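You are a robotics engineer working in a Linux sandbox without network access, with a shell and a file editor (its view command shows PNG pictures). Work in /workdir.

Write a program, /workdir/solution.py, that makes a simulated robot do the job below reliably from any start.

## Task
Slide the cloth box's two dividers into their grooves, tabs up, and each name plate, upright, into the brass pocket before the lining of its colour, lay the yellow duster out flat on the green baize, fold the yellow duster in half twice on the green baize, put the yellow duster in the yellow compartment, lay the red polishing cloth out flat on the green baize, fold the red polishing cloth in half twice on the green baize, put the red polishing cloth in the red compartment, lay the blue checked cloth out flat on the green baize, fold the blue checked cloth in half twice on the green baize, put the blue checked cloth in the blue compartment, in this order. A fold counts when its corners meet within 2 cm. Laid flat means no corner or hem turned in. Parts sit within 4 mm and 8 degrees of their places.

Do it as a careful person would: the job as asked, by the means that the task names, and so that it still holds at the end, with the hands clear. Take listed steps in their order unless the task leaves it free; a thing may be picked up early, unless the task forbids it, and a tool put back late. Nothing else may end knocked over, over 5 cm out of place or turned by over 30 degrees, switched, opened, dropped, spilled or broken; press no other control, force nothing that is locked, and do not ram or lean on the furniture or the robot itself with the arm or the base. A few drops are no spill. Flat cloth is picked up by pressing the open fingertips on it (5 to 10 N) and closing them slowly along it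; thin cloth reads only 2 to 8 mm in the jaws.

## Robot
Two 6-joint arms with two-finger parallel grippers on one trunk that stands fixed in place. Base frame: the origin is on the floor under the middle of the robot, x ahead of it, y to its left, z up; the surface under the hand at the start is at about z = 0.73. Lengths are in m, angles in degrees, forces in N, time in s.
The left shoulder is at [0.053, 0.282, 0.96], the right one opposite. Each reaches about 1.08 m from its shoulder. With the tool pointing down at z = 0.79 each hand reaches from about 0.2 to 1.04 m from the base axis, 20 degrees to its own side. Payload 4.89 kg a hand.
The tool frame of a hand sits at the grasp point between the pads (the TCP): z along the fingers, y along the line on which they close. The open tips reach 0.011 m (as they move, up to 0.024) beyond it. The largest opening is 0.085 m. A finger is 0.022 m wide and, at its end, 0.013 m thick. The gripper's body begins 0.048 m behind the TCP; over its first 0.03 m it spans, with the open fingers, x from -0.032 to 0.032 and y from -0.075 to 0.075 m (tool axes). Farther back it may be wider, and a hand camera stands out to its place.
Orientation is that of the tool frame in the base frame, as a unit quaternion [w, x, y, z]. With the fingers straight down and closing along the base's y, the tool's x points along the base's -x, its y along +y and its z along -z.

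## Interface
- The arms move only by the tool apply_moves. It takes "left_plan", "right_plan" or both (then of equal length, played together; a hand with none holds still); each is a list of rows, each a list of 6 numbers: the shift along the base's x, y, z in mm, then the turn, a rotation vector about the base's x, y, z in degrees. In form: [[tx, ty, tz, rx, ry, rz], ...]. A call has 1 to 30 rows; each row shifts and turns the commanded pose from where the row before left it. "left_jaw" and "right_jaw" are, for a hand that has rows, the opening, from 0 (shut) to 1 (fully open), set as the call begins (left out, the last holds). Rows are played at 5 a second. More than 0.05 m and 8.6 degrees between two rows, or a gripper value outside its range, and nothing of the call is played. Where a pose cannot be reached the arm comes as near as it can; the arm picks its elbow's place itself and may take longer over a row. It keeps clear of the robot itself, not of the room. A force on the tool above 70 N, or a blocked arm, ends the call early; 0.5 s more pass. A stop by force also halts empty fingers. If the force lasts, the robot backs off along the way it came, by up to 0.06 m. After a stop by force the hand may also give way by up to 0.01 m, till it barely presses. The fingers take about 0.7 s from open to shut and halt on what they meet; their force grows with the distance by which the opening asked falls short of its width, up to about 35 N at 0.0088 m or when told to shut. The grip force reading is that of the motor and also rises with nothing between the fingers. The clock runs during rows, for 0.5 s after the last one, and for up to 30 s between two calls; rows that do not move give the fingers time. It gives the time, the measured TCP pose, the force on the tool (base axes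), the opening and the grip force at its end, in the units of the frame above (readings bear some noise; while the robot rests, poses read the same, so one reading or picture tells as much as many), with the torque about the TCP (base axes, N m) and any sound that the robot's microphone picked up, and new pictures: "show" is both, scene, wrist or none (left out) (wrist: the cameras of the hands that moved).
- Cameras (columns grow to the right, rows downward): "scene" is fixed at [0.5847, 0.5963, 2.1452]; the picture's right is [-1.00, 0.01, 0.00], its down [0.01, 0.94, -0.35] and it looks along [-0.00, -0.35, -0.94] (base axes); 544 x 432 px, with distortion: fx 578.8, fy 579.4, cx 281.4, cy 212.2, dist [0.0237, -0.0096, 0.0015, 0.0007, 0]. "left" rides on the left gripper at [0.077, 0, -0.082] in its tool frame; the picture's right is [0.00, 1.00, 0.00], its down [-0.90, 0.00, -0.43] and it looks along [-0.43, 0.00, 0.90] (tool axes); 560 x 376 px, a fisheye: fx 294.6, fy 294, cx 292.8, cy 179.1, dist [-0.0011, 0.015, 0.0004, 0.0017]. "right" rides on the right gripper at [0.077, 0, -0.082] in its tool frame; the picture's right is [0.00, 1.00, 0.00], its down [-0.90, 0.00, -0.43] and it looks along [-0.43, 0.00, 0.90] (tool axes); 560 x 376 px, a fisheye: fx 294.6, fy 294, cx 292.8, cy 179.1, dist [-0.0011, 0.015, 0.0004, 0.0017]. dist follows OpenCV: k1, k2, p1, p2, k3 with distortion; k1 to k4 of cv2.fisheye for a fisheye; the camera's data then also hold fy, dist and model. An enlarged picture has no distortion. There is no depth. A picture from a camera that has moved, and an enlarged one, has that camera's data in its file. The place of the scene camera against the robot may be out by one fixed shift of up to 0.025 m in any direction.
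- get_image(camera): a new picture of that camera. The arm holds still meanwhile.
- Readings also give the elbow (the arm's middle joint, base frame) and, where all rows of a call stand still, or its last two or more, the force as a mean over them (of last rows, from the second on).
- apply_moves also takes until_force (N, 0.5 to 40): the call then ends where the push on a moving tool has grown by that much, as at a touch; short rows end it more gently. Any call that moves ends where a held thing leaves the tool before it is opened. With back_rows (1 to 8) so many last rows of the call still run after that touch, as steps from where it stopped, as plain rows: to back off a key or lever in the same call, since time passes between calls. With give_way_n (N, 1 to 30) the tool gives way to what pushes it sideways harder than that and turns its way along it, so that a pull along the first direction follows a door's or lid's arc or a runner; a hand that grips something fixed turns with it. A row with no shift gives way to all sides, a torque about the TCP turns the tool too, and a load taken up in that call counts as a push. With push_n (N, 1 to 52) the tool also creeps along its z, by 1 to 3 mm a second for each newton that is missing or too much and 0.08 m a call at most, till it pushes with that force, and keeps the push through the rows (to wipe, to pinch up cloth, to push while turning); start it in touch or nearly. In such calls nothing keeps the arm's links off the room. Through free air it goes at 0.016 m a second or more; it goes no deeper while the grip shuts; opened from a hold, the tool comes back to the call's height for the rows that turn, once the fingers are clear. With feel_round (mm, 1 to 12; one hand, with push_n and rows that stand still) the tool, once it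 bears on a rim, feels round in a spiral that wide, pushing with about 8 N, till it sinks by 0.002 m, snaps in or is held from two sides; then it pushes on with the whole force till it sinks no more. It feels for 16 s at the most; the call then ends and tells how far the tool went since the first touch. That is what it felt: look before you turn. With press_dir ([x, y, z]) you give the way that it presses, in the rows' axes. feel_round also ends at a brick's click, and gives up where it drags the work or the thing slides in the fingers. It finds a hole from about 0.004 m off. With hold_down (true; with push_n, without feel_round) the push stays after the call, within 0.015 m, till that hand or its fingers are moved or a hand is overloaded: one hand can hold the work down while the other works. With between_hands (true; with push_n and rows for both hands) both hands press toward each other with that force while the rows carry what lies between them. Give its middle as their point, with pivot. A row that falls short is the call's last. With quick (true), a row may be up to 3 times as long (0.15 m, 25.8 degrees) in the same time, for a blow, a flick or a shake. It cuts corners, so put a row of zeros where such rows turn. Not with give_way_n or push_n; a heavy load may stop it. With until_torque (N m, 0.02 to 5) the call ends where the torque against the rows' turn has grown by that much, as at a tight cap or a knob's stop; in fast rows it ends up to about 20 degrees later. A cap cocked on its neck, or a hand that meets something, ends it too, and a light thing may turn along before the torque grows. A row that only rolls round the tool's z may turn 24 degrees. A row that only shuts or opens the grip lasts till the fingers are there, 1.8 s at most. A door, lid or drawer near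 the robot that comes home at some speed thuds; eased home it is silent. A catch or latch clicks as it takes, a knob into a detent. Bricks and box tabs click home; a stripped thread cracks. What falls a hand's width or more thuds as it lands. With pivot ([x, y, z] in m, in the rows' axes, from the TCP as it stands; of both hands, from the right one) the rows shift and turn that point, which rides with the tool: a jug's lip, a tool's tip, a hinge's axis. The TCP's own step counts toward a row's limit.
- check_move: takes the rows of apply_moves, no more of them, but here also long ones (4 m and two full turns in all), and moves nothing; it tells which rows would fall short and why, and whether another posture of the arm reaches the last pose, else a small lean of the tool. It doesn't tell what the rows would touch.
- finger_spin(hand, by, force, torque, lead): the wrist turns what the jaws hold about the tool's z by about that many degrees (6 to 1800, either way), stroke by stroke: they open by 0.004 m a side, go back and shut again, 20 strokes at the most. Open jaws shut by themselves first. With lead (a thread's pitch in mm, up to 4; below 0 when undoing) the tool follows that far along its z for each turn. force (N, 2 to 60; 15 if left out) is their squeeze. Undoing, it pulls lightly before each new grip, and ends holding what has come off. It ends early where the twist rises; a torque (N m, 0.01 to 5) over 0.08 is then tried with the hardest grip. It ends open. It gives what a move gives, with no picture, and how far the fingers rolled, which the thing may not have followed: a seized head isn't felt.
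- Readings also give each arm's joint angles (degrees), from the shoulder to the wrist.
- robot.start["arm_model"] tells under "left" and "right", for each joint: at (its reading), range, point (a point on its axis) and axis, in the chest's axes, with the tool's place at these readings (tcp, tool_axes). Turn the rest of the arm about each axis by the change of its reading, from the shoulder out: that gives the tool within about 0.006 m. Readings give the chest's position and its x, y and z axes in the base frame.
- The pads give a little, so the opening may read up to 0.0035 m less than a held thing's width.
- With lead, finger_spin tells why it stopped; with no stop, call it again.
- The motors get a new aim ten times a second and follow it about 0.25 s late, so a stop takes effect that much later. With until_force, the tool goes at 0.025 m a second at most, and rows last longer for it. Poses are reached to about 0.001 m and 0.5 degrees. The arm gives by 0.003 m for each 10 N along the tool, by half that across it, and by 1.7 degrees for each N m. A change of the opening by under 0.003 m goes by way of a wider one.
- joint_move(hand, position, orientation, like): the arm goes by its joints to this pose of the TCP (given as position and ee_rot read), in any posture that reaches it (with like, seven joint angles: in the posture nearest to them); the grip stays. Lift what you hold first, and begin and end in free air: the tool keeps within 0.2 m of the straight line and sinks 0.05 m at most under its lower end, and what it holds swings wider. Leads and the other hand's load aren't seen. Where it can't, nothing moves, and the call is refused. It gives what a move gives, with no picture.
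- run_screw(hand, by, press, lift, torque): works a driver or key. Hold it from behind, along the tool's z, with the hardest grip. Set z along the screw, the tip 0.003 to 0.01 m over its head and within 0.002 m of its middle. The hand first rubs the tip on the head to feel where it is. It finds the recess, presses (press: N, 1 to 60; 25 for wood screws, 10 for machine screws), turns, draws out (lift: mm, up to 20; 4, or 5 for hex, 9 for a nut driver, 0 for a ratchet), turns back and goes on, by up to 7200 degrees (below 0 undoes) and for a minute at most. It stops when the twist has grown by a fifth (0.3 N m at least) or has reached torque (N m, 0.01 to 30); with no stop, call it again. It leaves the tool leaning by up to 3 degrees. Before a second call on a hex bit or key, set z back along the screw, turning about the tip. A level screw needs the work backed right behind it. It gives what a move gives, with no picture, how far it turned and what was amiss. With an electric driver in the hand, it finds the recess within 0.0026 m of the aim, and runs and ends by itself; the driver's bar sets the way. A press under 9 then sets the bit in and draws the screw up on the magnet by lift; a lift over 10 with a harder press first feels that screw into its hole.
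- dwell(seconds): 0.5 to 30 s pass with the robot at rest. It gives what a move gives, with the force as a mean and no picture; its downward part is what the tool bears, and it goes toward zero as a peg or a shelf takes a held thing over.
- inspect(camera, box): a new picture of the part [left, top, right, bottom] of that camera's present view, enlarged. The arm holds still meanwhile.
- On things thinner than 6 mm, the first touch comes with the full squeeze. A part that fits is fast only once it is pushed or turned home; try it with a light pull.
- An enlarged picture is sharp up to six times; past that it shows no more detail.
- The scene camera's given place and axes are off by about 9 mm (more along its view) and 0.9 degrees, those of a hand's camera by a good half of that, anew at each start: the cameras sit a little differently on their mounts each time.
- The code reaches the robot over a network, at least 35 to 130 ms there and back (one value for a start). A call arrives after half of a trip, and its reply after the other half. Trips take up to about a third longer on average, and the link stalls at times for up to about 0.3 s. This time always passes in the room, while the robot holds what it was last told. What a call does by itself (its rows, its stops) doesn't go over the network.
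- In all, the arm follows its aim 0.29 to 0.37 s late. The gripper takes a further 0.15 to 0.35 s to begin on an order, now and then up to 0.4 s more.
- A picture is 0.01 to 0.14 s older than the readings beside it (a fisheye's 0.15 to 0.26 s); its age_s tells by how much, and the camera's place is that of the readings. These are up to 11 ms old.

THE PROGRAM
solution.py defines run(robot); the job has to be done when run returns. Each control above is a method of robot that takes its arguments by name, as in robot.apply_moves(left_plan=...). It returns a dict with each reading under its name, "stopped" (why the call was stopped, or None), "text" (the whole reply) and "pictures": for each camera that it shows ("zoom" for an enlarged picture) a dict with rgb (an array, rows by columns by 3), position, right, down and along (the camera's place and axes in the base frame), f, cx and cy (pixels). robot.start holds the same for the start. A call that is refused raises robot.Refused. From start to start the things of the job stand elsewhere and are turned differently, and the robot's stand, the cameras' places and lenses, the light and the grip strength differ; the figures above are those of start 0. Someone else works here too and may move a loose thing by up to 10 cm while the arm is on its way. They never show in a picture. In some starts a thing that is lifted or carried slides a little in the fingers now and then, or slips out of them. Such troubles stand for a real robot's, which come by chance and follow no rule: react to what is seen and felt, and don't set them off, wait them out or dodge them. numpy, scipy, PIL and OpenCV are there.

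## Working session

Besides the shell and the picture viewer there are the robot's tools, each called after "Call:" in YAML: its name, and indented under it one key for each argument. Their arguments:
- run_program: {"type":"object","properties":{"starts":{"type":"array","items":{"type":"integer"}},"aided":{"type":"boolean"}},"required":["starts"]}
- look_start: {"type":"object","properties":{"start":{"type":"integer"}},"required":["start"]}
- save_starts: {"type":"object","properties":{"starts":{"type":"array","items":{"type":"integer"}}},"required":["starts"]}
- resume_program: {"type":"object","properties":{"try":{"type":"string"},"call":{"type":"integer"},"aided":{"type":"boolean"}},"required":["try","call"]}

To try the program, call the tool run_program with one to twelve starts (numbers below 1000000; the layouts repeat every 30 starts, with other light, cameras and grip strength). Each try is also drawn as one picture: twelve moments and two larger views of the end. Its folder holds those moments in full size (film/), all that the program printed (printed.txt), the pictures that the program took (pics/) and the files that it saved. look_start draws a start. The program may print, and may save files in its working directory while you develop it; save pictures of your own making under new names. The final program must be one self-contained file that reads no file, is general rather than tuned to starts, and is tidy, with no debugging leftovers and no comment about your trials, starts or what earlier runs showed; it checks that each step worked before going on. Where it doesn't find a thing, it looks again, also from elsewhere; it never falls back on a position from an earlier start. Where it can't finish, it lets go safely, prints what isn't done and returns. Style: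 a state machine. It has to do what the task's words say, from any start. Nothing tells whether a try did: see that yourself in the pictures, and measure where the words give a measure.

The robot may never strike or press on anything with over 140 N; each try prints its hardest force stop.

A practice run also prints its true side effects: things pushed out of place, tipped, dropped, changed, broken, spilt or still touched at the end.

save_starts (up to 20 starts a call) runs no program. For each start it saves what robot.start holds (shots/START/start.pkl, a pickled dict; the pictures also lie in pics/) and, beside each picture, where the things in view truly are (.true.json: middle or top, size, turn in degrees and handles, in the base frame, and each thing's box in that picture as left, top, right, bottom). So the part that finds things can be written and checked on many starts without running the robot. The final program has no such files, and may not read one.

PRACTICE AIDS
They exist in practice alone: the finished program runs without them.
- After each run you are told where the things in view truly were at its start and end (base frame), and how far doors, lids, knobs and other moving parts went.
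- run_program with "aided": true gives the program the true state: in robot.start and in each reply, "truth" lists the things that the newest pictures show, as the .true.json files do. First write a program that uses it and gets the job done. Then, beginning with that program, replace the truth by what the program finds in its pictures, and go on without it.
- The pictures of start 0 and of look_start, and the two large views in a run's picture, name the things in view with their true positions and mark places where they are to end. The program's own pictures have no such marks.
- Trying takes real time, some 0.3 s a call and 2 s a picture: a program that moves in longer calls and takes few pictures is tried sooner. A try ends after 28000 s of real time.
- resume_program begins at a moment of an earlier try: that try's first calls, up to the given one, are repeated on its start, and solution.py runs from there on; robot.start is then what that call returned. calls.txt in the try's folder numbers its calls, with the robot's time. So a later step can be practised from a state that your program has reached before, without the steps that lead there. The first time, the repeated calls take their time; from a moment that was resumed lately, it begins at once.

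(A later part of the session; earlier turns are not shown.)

```bash
cd /workdir; cat exp/e29.py; cat src/z_job.py
```

```text
SEED=100
KINDS={'S':0.012,'T':0.03,'Q':None}
class BenchFolder(Folder):
    loose=None; kind='S'
    def options(self,centre,way,hands,leans,flips=(-1,1)):
        loose=self.loose if self.loose is not None else across(self.way)*np.sign(across(self.way)[0])
        off=KINDS[self.kind]; out=[]
        if off is None:
            into=-unit(self.way+loose); edge=self.whole.points[np.argmin(self.whole.points@into)]; side=0; off=0
            ways=[unit(way+s*across(way)) for s in(1,-1)]
            lift=[(f*1.3,h*1.18) for f,h in LIFTING]
            lay=[(-0.08,0.26),(-0.08,0.185),(-0.105,0.15),(-0.06,0.11),(0.005,0.048),(0.03,0.019),(0.052,0.015),(0.068,0.04),(0.055,0.1),(-0.03,0.14)]
        else:
            into=-self.way; edge=self.whole.edge_middles(into,self.whole.frame().mean(axis=0))[0]+off*loose; side=np.sign(across(into)@loose)
            ways=[way]; lift=LIFTING; lay=LAYING+LEAVING
        for hand,quarter,flip,w in product(hands,(90,-90),flips,ways):
            taker=Single(self.body,self.table,hand,into,quarter)
            layer,aside=Single(self.body,self.table,hand,w,flip*quarter),flip*side*across(w)
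            up=[taker.tips(edge+into*(PACKET_BITE.depth+far),height) for far,height in lift]
            for lean in leans:
                down=[layer.tips(centre[:2]+w*far+off*aside,height,lean,LOOSE) for far,height in lay]
                if all(down):
                    cost=taker.awkwardness(taker.over_edge(edge,PACKET_BITE)+up+down)+lean+10*flip
                    out.append((cost,taker,edge,up,down,aside+w*(1 if side else 1.41))); break
        cost,*best=min(out,key=lambda o:o[0],default=[np.inf])
        if cost==np.inf: raise Trouble('no hand '+self.kind)
        dbg("carry",self.kind,best[0].hand,best[0].quarter,cost,swing_and_twist(best[3][-1].r),best[4])
        return best
    def carrying(self):
        place=self.cloth.box.compartment(self.cloth.colour)
        return self.options(place.p,place.r[:2,1]*np.sign(place.r[0,1]),HANDS,range(0,49,8))
    def on_table(self,n):
        body,table,c=self.body,self.table,self.cloth; spot=table.at(-0.035,0.315); hand='left'
        t,edge,up,down,self.open_corner=self.options(spot,toward(0),[hand],(16,24),(-1,))
        dbg('TRY',self.kind,n)
        table.make_way(hand,*down); t.scoop(edge,PACKET_BITE); grip=body.opening(hand)
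        body.travel({hand:up},step=0.03); body.travel({hand:down[:1]},step=0.035,rest=2)
        body.travel({hand:down[1:3]},step=0.02)
        body.travel({hand:down[3:7]},step=0.01,until_force=10); body.stay([hand],1,jaw=LOOSE); body.travel({hand:down[7:]},step=0.02)
        body.hurry({hand:[body.viewpoint(hand,spot,0.27,-t.quarter,10)]},jaws={hand:WIDEST},rest=2)
        v=body.zoom(body.look(hand),rectangle(0.1,0.1,table.level,spot[:2]))
        self.whole=c.outline([v],Plan(spot[:2]-0.13,spot[:2]+0.13,table.level+0.004,0.001)); c.middle=self.whole.middle
        _S['corners']=[]
        try: gap=self.corner_gap(top_layer([v],c.colour,self.whole))
        except (Astray,ValueError): gap=np.inf
        plan=Plan(self.whole.middle-0.1,self.whole.middle+0.1,table.level+0.004,0.0008)
        im=np.ascontiguousarray(np.uint8(np.clip(v.colours(plan.points)*1.1,0,255)))
        for p in _S['corners']: cv2.circle(im,tuple(int(x) for x in plan.pixel(p)),3,(255,0,255),1)
        im=im[::-1,::-1,::-1]
        cv2.imwrite(f'dbg/lay_{self.kind}_{n}_{_S["n"]:04d}_{grip*1000:.1f}_{min(gap,0.099)*1000:.0f}.jpg',im if self.open_corner[1]<0 else im[:,::-1])
        dbg('CARRIED',self.kind,n,round(grip,4),round(gap,4),np.array(self.whole.size()),round(self.whole.area,4))
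        axes=[unit(b-a) for a,b in sides(self.whole.frame())]
        self.way=max(axes,key=lambda w:w[0]); self.loose=across(self.way)*np.sign(across(self.way)@self.open_corner)
        return gap
Folder=BenchFolder
class LayJob(DevJob):
    def stow(self):
        f=self.folder; self.thing.tried=[]
        for n in (1,2) if self.thing.colour=='yellow' or self.yellow not in self.to_do else ():
            f.kind=self.kinds[self.k%3]; self.k+=1
            if f.on_table(n)>0.02: return State.FETCH
            if self.body.readings['t']>self.cap-60: break
        f.kind=self.kinds[self.k%3]; self.k+=1
        dbg('TRY',f.kind,'box'); f.stow()
        return State.CHECK_STOWED
    def check_stowed(self):
        gap=self.folder.stowed_gap(); dbg('BOXED',self.folder.kind,round(gap,4))
        return self.finished()
    def fallback_from(self,state,trouble):
        return State.FETCH if state is State.STOW else DevJob.fallback_from(self,state,trouble)
def run(robot):
    S=start_number()
    j=LayJob(robot); j.kinds=['STQ','SQT'][S%2]; j.k=S//2; j.rigid=False; j.rotate=False; j.cap=900
    if S in (24,12): j.rigid=True; j.order=[2,3,4]; j.cloths=j.cloths[2:]+j.cloths[:2]; j.yellow=j.cloths[1]
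    else: j.yellow=j.cloths[0]
    j.run()
# ---------------------------------------------------------------- the job

CLOTHS = {"yellow": "yellow duster", "red": "red polishing cloth", "blue": "blue checked cloth"}
MOST_SETBACKS = 25
MOST_LAYS = 70
MOST_SEARCHES = 20
# The time after which the job is given up, and the time that is kept in hand for each cloth still to be done.
MOST_TIME = 2500
TIME_PER_CLOTH = 300
# The gaps between a fold's corners above which it is mended a first, a second and a last time.
ON_BAIZE = (0.009, 0.014, 0.017)
# The widest gap between the corners of a cloth that is left in its compartment.
IN_BOX = 0.019


class State(Enum):
    SURVEY = auto()
    NEXT = auto()
    TAKE = auto()
    GAUGE = auto()
    INSERT = auto()
    PRESS = auto()
    SEARCH = auto()
    PICK_UP = auto()
    HAND_OVER = auto()
    LAY_DOWN = auto()
    FETCH = auto()
    SPREAD = auto()
    FOLD_ONCE = auto()
    CHECK_STRIP = auto()
    FOLD_TWICE = auto()
    CHECK_PACKET = auto()
    STOW = auto()
    CHECK_STOWED = auto()
    RECOVER = auto()
    GIVE_UP = auto()
    LEAVE = auto()
    DONE = auto()


# The check that tells, after a trouble in a state, whether the folds are still good.
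CHECKED_AGAIN = {State.CHECK_STRIP: State.CHECK_STRIP, State.FOLD_TWICE: State.CHECK_STRIP,
                 State.CHECK_PACKET: State.CHECK_PACKET, State.STOW: State.CHECK_PACKET,
                 State.CHECK_STOWED: State.CHECK_STOWED}


class Job:
    """The state machine: each state has a method of its name, which gives the next state."""

    def __init__(self, robot):
        self.body = body = Body(robot)
        self.table = table = Table(body)
        self.box = Box(body, table)
        slotted_block, plate_block = SlottedBlock(body, table), PlateBlock(body, table)
        dividers = [divider("first divider"), divider("second divider")]
        plates = [plate(colour) for colour in COLOURS]
        self.holders = [self.box, slotted_block, plate_block]
        self.blocks = {**dict.fromkeys(dividers, slotted_block), **dict.fromkeys(plates, plate_block)}
        self.cloths = [Cloth(name, colour, body, table, self.box) for colour, name in CLOTHS.items()]
        self.to_do = dividers + plates + self.cloths
        self.fitter = self.folder = self.found = None
        self.setbacks = self.searches = 0
        self.fallback, self.wedged = State.FETCH, False

    @property
    def thing(self):
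        return self.to_do[0]

    @property
    def time_left(self):
        return MOST_TIME - self.body.readings["t"]

    def run(self):
        """Go from state to state. A failed check, a refused call and a picture that defies measuring are all setbacks."""
        state = State.SURVEY
        while state is not State.DONE:
            dbg("STATE", state.name, self.to_do and self.thing.name)  #DBG
            try:
                state = getattr(self, state.name.lower())()
            except Exception as trouble:
                if not isinstance(trouble, Trouble): dbg("BUG", __import__("traceback").format_exc())  #DBG
                state = self.after_trouble(state, trouble)

    def after_trouble(self, state, trouble):
        print(f"{state.name}: {trouble}")
        dbg("TROUBLE", state.name, trouble)  #DBG
        self.setbacks += 1
        if state is not State.RECOVER:
            self.fallback = self.fallback_from(state, trouble)
        if state in (State.GIVE_UP, State.LEAVE):
            return State.LEAVE if state is State.GIVE_UP else State.DONE
        return State.RECOVER if self.setbacks <= MOST_SETBACKS else State.GIVE_UP

    def fallback_from(self, state, trouble):
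        """Where the work on a cloth goes on after a trouble."""
        if isinstance(trouble, Astray):
            return State.FETCH
        if state in CHECKED_AGAIN and self.setbacks % 5:
            return CHECKED_AGAIN[state]
        return State.FETCH if state in (State.FETCH, State.STOW, State.CHECK_STOWED) else State.SPREAD

    def finished(self):
        self.to_do.pop(0)
        self.setbacks = self.searches = 0
        return State.NEXT

    def survey(self):
        self.table.survey()
        views = self.table.overview()
        for holder in self.holders:
            holder.spot(views)
        self.box.locate()
        for cloth in self.cloths:
            cloth.spot(views)
        return State.NEXT

    def next(self):
        self.fitter = self.folder = None
        if not self.to_do:
            return State.LEAVE
        if isinstance(self.thing, Cloth):
            return State.FETCH
        self.fitter = Retriever(self.body, self.table, self.box, self.thing)
        return State.TAKE

    def free_seats(self):
        if self.thing.colour in self.box.pockets:
            return [self.box.pockets[self.thing.colour]]
        return [groove for groove in self.box.grooves
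                if all(np.linalg.norm(groove.p - seat.p) > 0.01 for seat in self.box.parts.values())]

    def take(self):
        block = self.blocks[self.thing]
        block.stock(block.locate(), [part for part in self.to_do if self.blocks.get(part) is block])
        if self.thing not in block.parts:
            raise Astray(f"the {self.thing.name} is not in the {block.name}")
        self.fitter.take(block, self.free_seats())
        return State.GAUGE if self.fitter.grasp.width > self.thing.thickness else State.INSERT

    def gauge(self):
        self.fitter.gauge()
        return State.INSERT if self.fitter.sits_well() else State.LAY_DOWN

    def insert(self):
        self.fitter.approach()
        if not self.fitter.insert():
            raise Trouble(f"the {self.thing.name} did not go in")
        return State.PRESS

    def press(self):
        height = self.fitter.press_home()
        self.wedged = height > 0.002
        if not -0.0055 < height <= 0.002:
            raise Astray(f"the {self.thing.name} is not home in its seat")
        self.box.parts[self.thing] = self.fitter.grasp.seat
        self.box.put(self.box.place)
        dbg("SEATED", self.thing.name, height)  #DBG
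        return self.finished()

    def search(self):
        self.searches += 1
        if self.searches > MOST_SEARCHES:
            return State.GIVE_UP
        self.blocks[self.thing].give(self.thing)
        lower_hand = min((self.body.pose(hand).p for hand in HANDS), key=lambda point: point[2])
        finder = Finder(self.body, self.table, self.box, self.thing, self.searches)
        self.found = finder.find(at(lower_hand, self.table.level + 0.02), (0.0, 0.0, 0.0, 0.15)[self.searches % 4])
        if not self.found:
            return State.TAKE
        if not self.wedged and self.fitter.is_in_seat(self.found[0]):
            return State.PRESS
        return State.PICK_UP

    def pick_up(self):
        place, top_known = self.found
        seats, self.wedged = self.free_seats() if top_known else [], False
        if not self.fitter.pick_up(place, seats):
            self.fitter.nudge(place)
            return State.SEARCH
        return State.GAUGE if self.fitter.grasp.seat else State.HAND_OVER

    def hand_over(self):
        other = self.fitter.taking_over(self.fitter.grasp, self.free_seats())
        if not other:
            return State.LAY_DOWN
        self.fitter.hand_over(other)
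        return State.GAUGE

    def lay_down(self):
        self.fitter.lay_down()
        return State.SEARCH

    def fetch(self):
        self.thing.fetch([block for block in self.holders[1:] if block.place])
        return State.SPREAD

    def spread(self):
        cloth = self.thing
        outline, _ = cloth.look()
        if cloth.is_flat(outline):
            dbg_outline("flat", outline, outline.squared()[0], "flat")  #DBG
            dbg("FLAT", cloth.tried)  #DBG
            self.folder = Folder(cloth, outline)
            return State.FOLD_ONCE
        if len(cloth.tried) > MOST_LAYS or self.time_left < 0:
            return State.GIVE_UP
        if not cloth.smooth(outline):
            cloth.spread(outline)
        return State.SPREAD

    def matched(self, measure, mend):
        """Measure a fold, and mend it while its gap is over each limit in turn; tells whether the last one is kept."""
        gap = measure()
        for limit in ON_BAIZE:
            if not limit < gap < 0.05:
                break
            mend()
            gap, before = measure(), gap
            if before < gap <= ON_BAIZE[-1]:
                break
        return gap <= ON_BAIZE[-1]

    def fold_once(self):
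        self.folder.fold_once()
        return State.CHECK_STRIP

    def check_strip(self):
        return State.FOLD_TWICE if self.matched(self.folder.first_gap, self.folder.match_first) else State.SPREAD

    def fold_twice(self):
        self.folder.fold_twice()
        return State.CHECK_PACKET

    def check_packet(self):
        return State.STOW if self.matched(self.folder.second_gap, self.folder.match_second) else State.FETCH

    def stow(self):
        self.folder.stow()
        return State.CHECK_STOWED

    def check_stowed(self):
        gap = self.folder.stowed_gap()
        if gap > IN_BOX:
            if gap == np.inf or self.time_left > TIME_PER_CLOTH * len(self.to_do):
                raise Astray(f"the {self.thing.name} does not lie well in its compartment")
            print(f"Not done: the corners of the {self.thing.name} lie {gap * 1000:.0f} mm apart in its compartment")
        return self.finished()

    def recover(self):
        body = self.body
        if not self.box.place:
            return State.SURVEY
        if isinstance(self.thing, Cloth):
            self.thing.put_down()
            return self.fallback
        if self.fitter.is_held():
            body.shift({self.fitter.hand: 0.05 * UP}, step=0.01)
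            return State.GAUGE if self.fitter.grasp.seat and self.setbacks % 4 else State.LAY_DOWN
        for hand in HANDS:
            if body.loaded(hand):
                body.stay([hand], 1, jaw=body.opening(hand) + 0.012)
            body.follow({hand: [self.table.raised(hand, body.pose(hand))]}, step=0.02)
        self.table.untangle()
        return State.TAKE if self.thing in self.blocks[self.thing].parts and self.setbacks % 2 else State.SEARCH

    def give_up(self):
        print("Not done:", ", ".join(thing.name for thing in self.to_do))
        if isinstance(self.thing, Cloth):
            self.thing.put_down()
        elif self.fitter and self.fitter.is_held():
            self.fitter.lay_down()
        return State.LEAVE

    def leave(self):
        for hand in filter(self.body.loaded, HANDS):
            self.table.set_down(hand)
        self.table.send({hand: self.table.waiting_pose(hand) for hand in HANDS}, {hand: WIDEST for hand in HANDS})
        return State.DONE


def run(robot):
    Job(robot).run()
```

```bash
cd /workdir; cat src/f_pair.py src/e_outline.py
```

```text
# ---------------------------------------------------------------- both hands on a cloth

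LEANS = sorted(product(range(-30, 50, 10), repeat=2), key=lambda leans: leans[0] ** 2 + leans[1] ** 2)
LOOSE = 0.018
SPARE = 0.018
PINCH = 0.044


class Stand(namedtuple("Stand", "x y height angle span tilt", defaults=[0.0])):
    """A place of the two hands side by side, their fingers closing across the line between them.

    x, y is the middle between the fingertips, height their height over the table, angle the
    heading from the right to the left, and tilt how far the fingers point to the pair's front.
    """

    @staticmethod
    def on(left, right, height=0.0):
        return Stand(*(left + right)[:2] / 2, height, 90 + wrap(heading(left - right) - 90),
                     np.linalg.norm((left - right)[:2]))

    @property
    def middle(self):
        return np.array([self.x, self.y])

    @property
    def front(self):
        return toward(self.angle - 90)

    def point(self, hand):
        return self.middle + toward(self.angle) * SIDE[hand] * self.span / 2

    def moved(self, by=(0.0, 0.0), **changes):
        return self._replace(x=self.x + by[0], y=self.y + by[1], **changes)

    def toward(self, other, share):
        return Stand(*(np.array(self) + share * (np.array(other) - self)))


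class Pair:
    """The two hands working together on the table."""

    def __init__(self, body, table):
        self.body, self.table = body, table
        self.leans = None

    def present(self):
        left, right = (self.body.pose(hand)([0, 0, tip_reach(0)]) for hand in HANDS)
        return Stand.on(left, right, (left[2] + right[2]) / 2 - self.table.level)

    def hand_at(self, hand, stand, lean, opening):
        """A hand's pose at a stand, leaning so far outward; off the table it tilts as need be."""
        inward = stand.angle - (180 if hand == "left" else 0)
        point = at(stand.point(hand), self.table.level + stand.height)
        for more in (0,) if stand.height < 0.002 else (0, 12, -12, 24, -24, 36, -36):
            r = turn(at(-toward(stand.angle), 0) * (stand.tilt + more)) @ pointing(inward, lean, inward)
            pose = tips_at(point, r, opening)
            if self.body.reaches(hand, pose) and (stand.height > 0.1 or self.body.room(pose, opening) > 0.004):
                return pose
        return None

    def unbroken(self, hand, poses):
        """Whether the wrist can go from each of these poses to the next without turning the long way round."""
        return np.all(np.abs(np.diff([self.body.arms[hand].yaw(pose) for pose in poses])) < 150)

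    def plan(self, stands, openings, leans=None):
        """The least leans with which both hands can take these stands, and their poses there; or None."""
        known = {}

        def path(hand, lean):
            if (hand, lean) not in known:
                poses = list(takewhile(bool, (self.hand_at(hand, s, lean, w) for s, w in zip(stands, openings))))
                known[hand, lean] = poses if len(poses) == len(stands) and self.unbroken(hand, poses) else None
            return known[hand, lean]

        for left, right in ([leans] if leans else []) + LEANS:
            if path("left", left) and path("right", right):
                paths = {"left": path("left", left), "right": path("right", right)}
                if all(self.body.clearance(dict(zip(HANDS, poses))) > 0.003 for poses in zip(*paths.values())):
                    return (left, right), paths
        return None

    def route(self, stands, opening=0.0, start=None, leans=None):
        """The leans and paths that take the hands from start through these stands, or None."""
        marks = []
        for last, stand in zip([start or self.present(), *stands], stands):
            count = int(abs(stand.angle - last.angle) // 30) + 1
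            marks += [last.toward(stand, (k + 1) / count) for k in range(count)]
        planned = self.plan(marks, [opening] * len(marks), leans)
        if planned:
            return planned
        paths = {hand: [] for hand in HANDS}
        for mark in marks:
            planned = self.plan([mark], [opening], leans if mark.height < 0.07 else None)
            if planned is None:
                return None
            for hand in HANDS:
                paths[hand] += planned[1][hand]
        return (planned[0], paths) if all(self.unbroken(hand, paths[hand]) for hand in HANDS) else None

    def on_table(self, stand):
        """The stand and opening for a pinch in which no finger comes down beyond the table's near edge."""
        inward = stand.front * np.sign(stand.front[0])
        beyond = self.table.near + 0.004 - min(stand.point(hand)[0] for hand in HANDS) + inward[0] * PINCH / 2
        narrowing = np.clip(beyond / max(inward[0], 0.3), 0, PINCH / 2)
        return stand.moved(inward * narrowing / 2), PINCH - narrowing

    def prepare(self, stand, onward):
        """Choose leans for a pinch at a stand; tells whether the hands can get there and go on from it."""
        stand, opening = self.on_table(stand)
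        planned = abs(stand.angle - 90) < 115 and opening > 0.027 and self.plan([stand, stand], [opening, 0])
        route = planned and self.route([stand.moved(height=0.09), stand, *onward], leans=planned[0])
        if route and self.body.passable({hand: [pose.shifted([0, -0.006 * SIDE[hand], 0]) for pose in path]
                                         for hand, path in route[1].items()}):
            self.leans = planned[0]
            return True
        return False

    def move(self, stands, opening=0.0, brisk=False, **how):
        """Go through stands, keeping the present leans where that can be done."""
        route = self.route(stands, opening, leans=self.leans)
        if route is None:
            raise Trouble("the two hands cannot go that way together")
        self.leans, paths = route
        (self.body.hurry if brisk else self.body.travel)(paths, **how)

    def to_lookout(self):
        """Bring the empty hands over the baize, each camera over its half."""
        here, there = self.present(), Stand(*self.table.middle, 0.27, 90, 0.19)
        wide = {hand: WIDEST for hand in HANDS}
        route = here.span < 0.4 and self.route([here.moved(height=max(here.height, 0.11)), there])
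        if route and self.body.passable(route[1]):
            self.body.hurry(route[1], jaws=wide, rest=2)
        else:
            self.table.send({hand: path[0] for hand, path in self.plan([there], [0])[1].items()}, jaws=wide, rest=2)
        self.leans = None

    def pinch(self, stand, inward=None):
        """Pinch at a stand. Given the way into the cloth, the inner fingers pin it and the outer ones scoop."""
        (stand, opening), leans = self.on_table(stand), self.leans
        self.move([stand.moved(height=0.09)], opening, brisk=True, jaws={hand: opening for hand in HANDS}, rest=1)
        self.leans = leans
        self.move([stand.moved(height=0.02), stand.moved(height=0.0005)], opening, step=0.025)
        if inward is None:
            self.body.pinch(HANDS)
        else:
            self.body.press(HANDS)
            self.body.sweep({hand: -inward for hand in HANDS}, opening, 0)
        if not all(self.body.loaded(hand) for hand in HANDS):
            raise Trouble("the cloth was not caught by both hands")

    def stretch(self):
        """Draw the hands apart until the cloth is taut; gives their span."""
        if self.body.shift({hand: [0, 0.1 * SIDE[hand], 0] for hand in HANDS}, step=0.005, until_force=2):
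            raise Trouble("the cloth did not come taut between the hands")
        return self.present().span

    def let_go(self, stand, way):
        """Ease the fingers open, and draw them off so that what they held falls that way."""
        self.body.stay(HANDS, 1, jaw=LOOSE)
        offs = [stand.moved(way * far, height=stand.height + 0.025) for far in (0.03, 0.02, 0.01, 0.0)]
        roomy = (off for off in offs if self.plan([stand.toward(off, 0.5), off], [LOOSE + SPARE] * 2))
        self.move([next(roomy, offs[-1])], LOOSE, step=0.013)

    def ironing(self, stand, way, width):
        """The stand from which to iron a hem that was laid down at another, and the plan for a stroke so wide."""
        start = stand.moved(-0.014 * way, height=0.0005, tilt=0.0)
        return start, self.plan([start, start.moved(way * width / 2)], [0, width], self.leans)

    def iron(self, stand, way):
        """Pin the cloth with the rear fingers, and stroke the front ones out over its hem as far as there is room."""
        for width in (0.034, 0.028, 0.023, 0.017, 0.011):
            start, planned = self.ironing(stand, way, width)
            if planned:
                self.leans = planned[0]
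                self.move([start.moved(height=0.035)], jaws={hand: 0 for hand in HANDS}, rest=1)
                self.move([start], step=0.015)
                self.body.press(HANDS)
                self.body.sweep({hand: way for hand in HANDS}, 0, width)
                self.body.shift({hand: 0.04 * UP for hand in HANDS})
                return

    def drag(self, points, shifts):
        """Slide the uppermost cloth at a left and a right point by these shifts; tells whether that was in reach."""
        start, end = Stand.on(*points), Stand.on(*points + shifts)
        planned = self.plan([start, end], [0, 0])
        if not planned:
            return False
        self.move([start.moved(height=0.09)], brisk=True, jaws={hand: 0 for hand in HANDS}, rest=1)
        self.leans = planned[0]
        self.move([start.moved(height=0.02), start.moved(height=0.002)], step=0.025)
        self.body.drag(dict(zip(HANDS, shifts)))
        return True


# ---------------------------------------------------------------- one hand on a cloth

# How an edge is taken: how far in, with what opening, of how many layers, and the thickest grip that is not a wad.
Bite = namedtuple("Bite", "depth opening layers thickest")
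STRIP_BITE = Bite(0.032, 0.044, 2, 0.0072)
PACKET_BITE = Bite(0.046, 0.058, 3, 0.009)


class Single:
    """One hand working on the table, its fingers closing along a given way."""

    def __init__(self, body, table, hand, way, quarter):
        """quarter is the hand's yaw counted from the way, 90 or -90."""
        self.body, self.table, self.hand = body, table, hand
        self.way, self.quarter = way, quarter

    def tips(self, point, height, lean=0.0, opening=0.0):
        """The pose with the fingertips over a point, pointing along the way by lean; None if it cannot be taken."""
        for roll in (0, 10, -10, 20, -20, 30, -30):
            r = turn(at(self.way, 0) * roll) @ pointing(heading(self.way) + self.quarter, lean, heading(self.way))
            pose = tips_at(at(point, self.table.level + height), r, opening)
            if self.body.reaches(self.hand, pose) and self.body.room(pose, opening) > 0.003:
                return pose
        return None

    def awkwardness(self, poses):
        """How far the poses lean and turn the wrist; infinite if they cannot be taken one after the other."""
        if not all(poses):
            return np.inf
        arm = self.body.arms[self.hand]
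        yaws = np.array([arm.yaw(pose) - arm.heading(pose) for pose in poses])
        if np.any(np.abs(np.diff(yaws)) > 170):
            return np.inf
        return np.mean([abs(pose.r[2, 0]) for pose in poses]) * 200 + np.abs(yaws).max() / 10

    def over_edge(self, edge, bite):
        """The poses that bring the open fingers down on an edge that the way leads into, the outer one on the table."""
        return [self.tips(edge + self.way * (bite.depth - bite.opening / 2), height,
                          straddling(bite.layers, bite.opening), bite.opening) for height in (0.1, 0.025, 0.001)]

    def scoop(self, edge, bite):
        """Pin the cloth with the inner finger, and scoop all layers of its edge up against it with the outer one.

        A thick grip is a wad that leaves some layers loose: that is stroked out, and the edge is taken a little off.
        """
        body, hand = self.body, self.hand
        self.table.bring(hand, self.over_edge(edge, bite)[0], bite.opening, rest=1)
        for aside in (0.0, 0.007, -0.007):
            down = self.over_edge(edge + across(self.way) * aside + self.way * aside / 2, bite)[1:]
            if not all(down):
                break
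            body.travel({hand: down}, step=0.025)
            body.press([hand])
            body.sweep({hand: -self.way}, bite.opening, 0, bite.layers)
            dbg("grip", "scoop", body.opening(hand))  #DBG
            if body.loaded(hand) and body.opening(hand) < bite.thickest:
                return
            body.sweep({hand: -self.way}, 0, bite.opening, bite.layers)
            body.shift({hand: 0.025 * UP})
        raise Trouble("the cloth's edge was not caught")

    def let_go(self):
        self.body.stay([self.hand], 1, jaw=0.022)
        self.body.shift({self.hand: at(self.way * 0.036, 0.022)}, step=0.013)

    def touch(self, point, opening=0.0):
        """Bear down with one fingertip at a point, and the other one that far on along the way."""
        body, hand = self.body, self.hand
        above, *down = (self.tips(point + self.way * opening / 2, height, 0, opening) for height in (0.035, 0.015, 0.002))
        if not (above and all(down)):
            raise Trouble("the hand cannot come down on that part of the cloth")
        if body.is_at(hand, above, 0.09, 50):
            body.travel({hand: [above]}, jaws={hand: opening}, rest=1)
        else:
            self.table.bring(hand, above, opening, rest=1)
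        body.travel({hand: down}, step=0.02)
        body.press([hand])

    def stroke(self, point, *openings):
        """Pin the cloth at a point with one finger, and stroke along the way with the other, from opening to opening."""
        self.touch(point, openings[0])
        for first, last in zip(openings, openings[1:]):
            self.body.sweep({self.hand: self.way}, first, last)
        self.body.shift({self.hand: 0.04 * UP})


def handiest(body, table, point, way, opening=0.0):
    """The hand, and its turn, that works most easily at a point with its fingers closing along a way; or None."""
    def cost(single):
        poses = [single.tips(point + way * opening * share, height, 0, opening * 2 * share)
                 for share, height in ((0, 0.1), (0, 0.002), (0.25, 0.002), (0.5, 0.002), (0.5, 0.04))]
        return single.awkwardness(poses) - 60 * SIDE[single.hand] * (point[1] - table.middle[1] / 2)

    best = min((Single(body, table, hand, way, quarter) for hand, quarter in product(HANDS, (90, -90))), key=cost)
    return best if cost(best) < np.inf else None
# ---------------------------------------------------------------- a cloth's outline

# Weights of red, green and blue that give a cloth's shading without its pattern.
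PLAIN = {"yellow": (1, 0, 0), "red": (1, 0, 0), "blue": (-0.48, 0, 1)}

Corner = namedtuple("Corner", "tip legs angle blunt")


def patch_of(colour, views, plan, visible):
    """The cells of a plan that have a colour in all views in which they are visible."""
    shown = [morph(coloured(view.colours(plan.points), colour), cv2.MORPH_CLOSE,
                   2 * int((0.003 if colour == "blue" else 0.001) / plan.cell) + 1) for view in views]
    _S["picture"] = sum(v.colours(plan.points) * s[..., None] for v, s in zip(views, visible)) / np.maximum(np.sum(visible, 0), 1)[..., None]  #DBG
    return morph(np.all(shown | ~np.array(visible), axis=0) & np.any(visible, axis=0), cv2.MORPH_OPEN, 3)


def hem_lines(view, colour, plan):
    """The cells of a plan that lie in a thin dark line, as along the edge of a layer of cloth."""
    colours = view.colours(plan.points)
    light = np.log(np.maximum(colours @ np.float32(PLAIN[colour]), 0) + 5)
    depth = cv2.morphologyEx(cv2.GaussianBlur(light, (0, 0), 0.6), cv2.MORPH_BLACKHAT, np.ones((5, 5), np.uint8))
    offsets = np.indices((11, 11)).T - 5
    strokes = [np.maximum(1 - np.abs(offsets @ toward(angle)), 0) for angle in range(0, 180, 15)]
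    lasting = np.max([cv2.filter2D(depth, -1, stroke / stroke.sum()) for stroke in strokes], axis=0)
    telling = view.sees(plan.points) & np.all(colours < view.ceiling, axis=-1)
    noise = np.median(lasting[coloured(colours, colour)])
    return without_specks((np.minimum(lasting, depth) > 0.035 + noise) & telling, 16)


def top_layer(views, colour, whole):
    """The outline of the uppermost layer of a folded cloth: what its middle is joined to without a hem between."""
    plan = Plan(whole.points.min(0) - 0.01, whole.points.max(0) + 0.01, whole.plan.points[0, 0, 2], 0.0008)
    nearest = np.argmin([np.linalg.norm(plan.points - view.pose.p, axis=-1) for view in views], axis=0)
    smooth = plan.region(whole.points) & ~np.choose(nearest, [hem_lines(view, colour, plan) for view in views])
    core = biggest_patch(cv2.erode(smooth.astype(np.uint8), np.ones((37, 37), np.uint8), borderValue=0))
    _S["picture"] = np.choose(nearest[..., None], [v.colours(plan.points) for v in views]) * (0.5 + 0.5 * smooth[..., None])  #DBG
    return Outline(cv2.dilate(core.astype(np.uint8), np.ones((41, 41), np.uint8)), plan)


class Outline:
    """The outline of the biggest patch of a plan's cells, counter-clockwise."""

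    def __init__(self, mask, plan):
        self.picture = _S["picture"]  #DBG
        contours, _ = cv2.findContours(biggest_patch(mask).astype(np.uint8), cv2.RETR_EXTERNAL, cv2.CHAIN_APPROX_NONE)
        if not contours:
            raise Astray("the cloth is not where it was looked for")
        self.plan, self.points = plan, plan.place(contours[0][:, 0])
        x, y = self.points.T
        area = np.sum(x * np.roll(y, -1) - y * np.roll(x, -1)) / 2
        self.points, self.area = self.points[::1 if area > 0 else -1], abs(area)
        self.mask = plan.region(self.points)
        rows, columns = np.nonzero(self.mask)
        self.middle = plan.place([columns.mean(), rows.mean()])
        self.corners = self.find_corners() if self.area > 0.002 else []

    def cut_off(self, views):
        """Whether it may go on beyond what the views or the plan take in."""
        unseen = ~np.any([view.sees(self.plan.points) for view in views], axis=0)
        unseen[[0, -1]] = unseen[:, [0, -1]] = True
        return np.sum(morph(unseen, cv2.MORPH_DILATE, 5) & self.mask) * self.plan.cell > 0.05

    def covers(self, points):
        return sample(self.mask.astype(np.float32), self.plan.pixel(points)) > 0.5

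    def gap(self, point):
        return np.linalg.norm(self.points - point, axis=1).min()

    def within(self, point):
        """The point itself if it is covered, else the nearest one that is."""
        return point if self.covers(point) else self.points[np.argmin(np.linalg.norm(self.points - point, axis=1))]

    def leg(self, index, sense):
        """The straight stretch that leaves the outline's point: a point of it, its way and its length."""
        run = np.roll(self.points, -index, axis=0)
        run = np.vstack([run[:1], run[:0:-1]]) if sense < 0 else run
        first = int(0.008 / self.plan.cell)
        last = first + 4
        while last < len(run) // 2:
            chord = run[last] - run[first]
            if np.abs((run[first:last] - run[first]) @ across(unit(chord))).max() > 0.002 + 0.02 * np.linalg.norm(chord):
                break
            last += 2
        part = run[first:min(last - 3, first + int(0.07 / self.plan.cell))]
        way = np.linalg.svd(part - part.mean(0))[2][0]
        return part.mean(0), way * np.sign(way @ (run[last] - run[0])), np.linalg.norm(run[last - 2] - run[0])

    def find_corners(self):
        """The outline's convex bends, each with the two straight legs that meet in it."""
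        arm = int(0.02 / self.plan.cell)
        before = self.points - np.roll(self.points, arm, axis=0)
        after = np.roll(self.points, -arm, axis=0) - self.points
        bend = np.degrees(np.arctan2(before[:, 0] * after[:, 1] - before[:, 1] * after[:, 0], np.sum(before * after, 1)))
        corners = []
        while bend.max() > 40:
            index = int(np.argmax(bend))
            bend[np.arange(index - arm, index + arm + 1) % len(bend)] = 0
            (p, u, a), (q, v, b) = self.leg(index, 1), self.leg(index, -1)
            angle = np.degrees(np.arccos(np.clip(u @ v, -1, 1)))
            tip = p + u * ((q - p) @ across(v)) / (u @ across(v)) if abs(u @ across(v)) > 0.76 else self.points[index]
            corners.append(Corner(tip, ((u, a), (v, b)), angle, self.gap(tip)))
        return corners

    def frame(self):
        """The corners of the smallest rectangle round it: near right, far right, far left, near left."""
        box = cv2.boxPoints(cv2.minAreaRect((self.points * 1000).astype(np.float32))).astype(float) / 1000
        return np.array(sorted(box, key=lambda p: heading(p - box.mean(0))))

    def size(self):
        """The width and the length of its frame."""
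        return sorted(np.linalg.norm(a - b) for a, b in sides(self.frame())[:2])

    def corner_near(self, point, within=0.035):
        near = [corner for corner in self.corners if np.linalg.norm(corner.tip - point) < within]
        return min(near, key=lambda corner: np.linalg.norm(corner.tip - point), default=None)

    def quadrilateral(self):
        """Its four outermost points, in the order of frame."""
        frame = self.frame()
        return np.array([self.points[np.argmax(self.points @ unit(p - frame.mean(0)))] for p in frame])

    def squared(self):
        """Where its four sides would meet if they ran straight on, and how much is missing at each of these points."""
        frame, tips = self.frame(), []
        for before, point, after in zip(np.roll(frame, 1, axis=0), frame, np.roll(frame, -1, axis=0)):
            axes = np.array([unit(after - point), unit(before - point)])
            outermost = self.points[np.argmin(self.points @ axes.sum(axis=0))]
            local = (self.points - outermost) @ axes.T
            lines = []
            for along, depth in (local.T, local.T[::-1]):
                near = (along > 0.022) & (along < 0.065) & (depth < 0.6 * along)
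                slope = np.clip(np.polyfit(along[near], depth[near], 1)[0], -0.1, 0.1) if near.sum() > 20 else 0.0
                lines.append((slope, np.median((depth - slope * along)[near]) if near.any() else 0.0))
            (a, b), (c, d) = lines
            tips.append(outermost + np.linalg.solve([[-a, 1], [1, -c]], [b, d]) @ axes)
        return np.array(tips), np.array([np.linalg.norm(tip - self.within(tip)) for tip in tips])

    def own_corners(self):
        """Where the cloth's corners lie if what is missing at each is turned in."""
        tips, missing = self.squared()
        return np.array([tip + unit(self.middle - tip) * max(gap, 2 * gap - 0.005) for tip, gap in zip(tips, missing)])

    def ends(self):
        """The middles of its two short sides, if it is oblong."""
        a, b, c, _ = frame = self.frame()
        return self.edge_middles(unit(max(b - a, c - b, key=np.linalg.norm)), frame.mean(0))

    def edge_middles(self, way, middle):
        """Where a line through middle enters and leaves it, moved sideways to the middle of those edges."""
        found = []
        for out in (-way, way):
            along, aside = (self.points - middle) @ out, (self.points - middle) @ across(way)
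            depth = np.median(along[(along > 0) & (np.abs(aside) < 0.02)])
            band = aside[(along > depth - 0.045) & (along < depth - 0.02)]
            found.append(middle + out * depth + across(way) * (np.percentile(band, 15) + np.percentile(band, 85)) / 2)
        return found

    def peaks(self, way):
        """The points at which it juts out along a way farther than on either side of them."""
        reach = gaussian_filter1d(self.points @ way, 1.5, mode="wrap")
        first = np.argmin(reach)
        return np.roll(self.points, -first, axis=0)[find_peaks(np.roll(reach, -first), prominence=0.002)[0]]

    def straying(self, polygon):
        """How far each of its points is from the sides of a polygon."""
        contour = (polygon * 1000).astype(np.float32)
        return np.abs([cv2.pointPolygonTest(contour, tuple(p), True) for p in self.points * 1000]) / 1000
```

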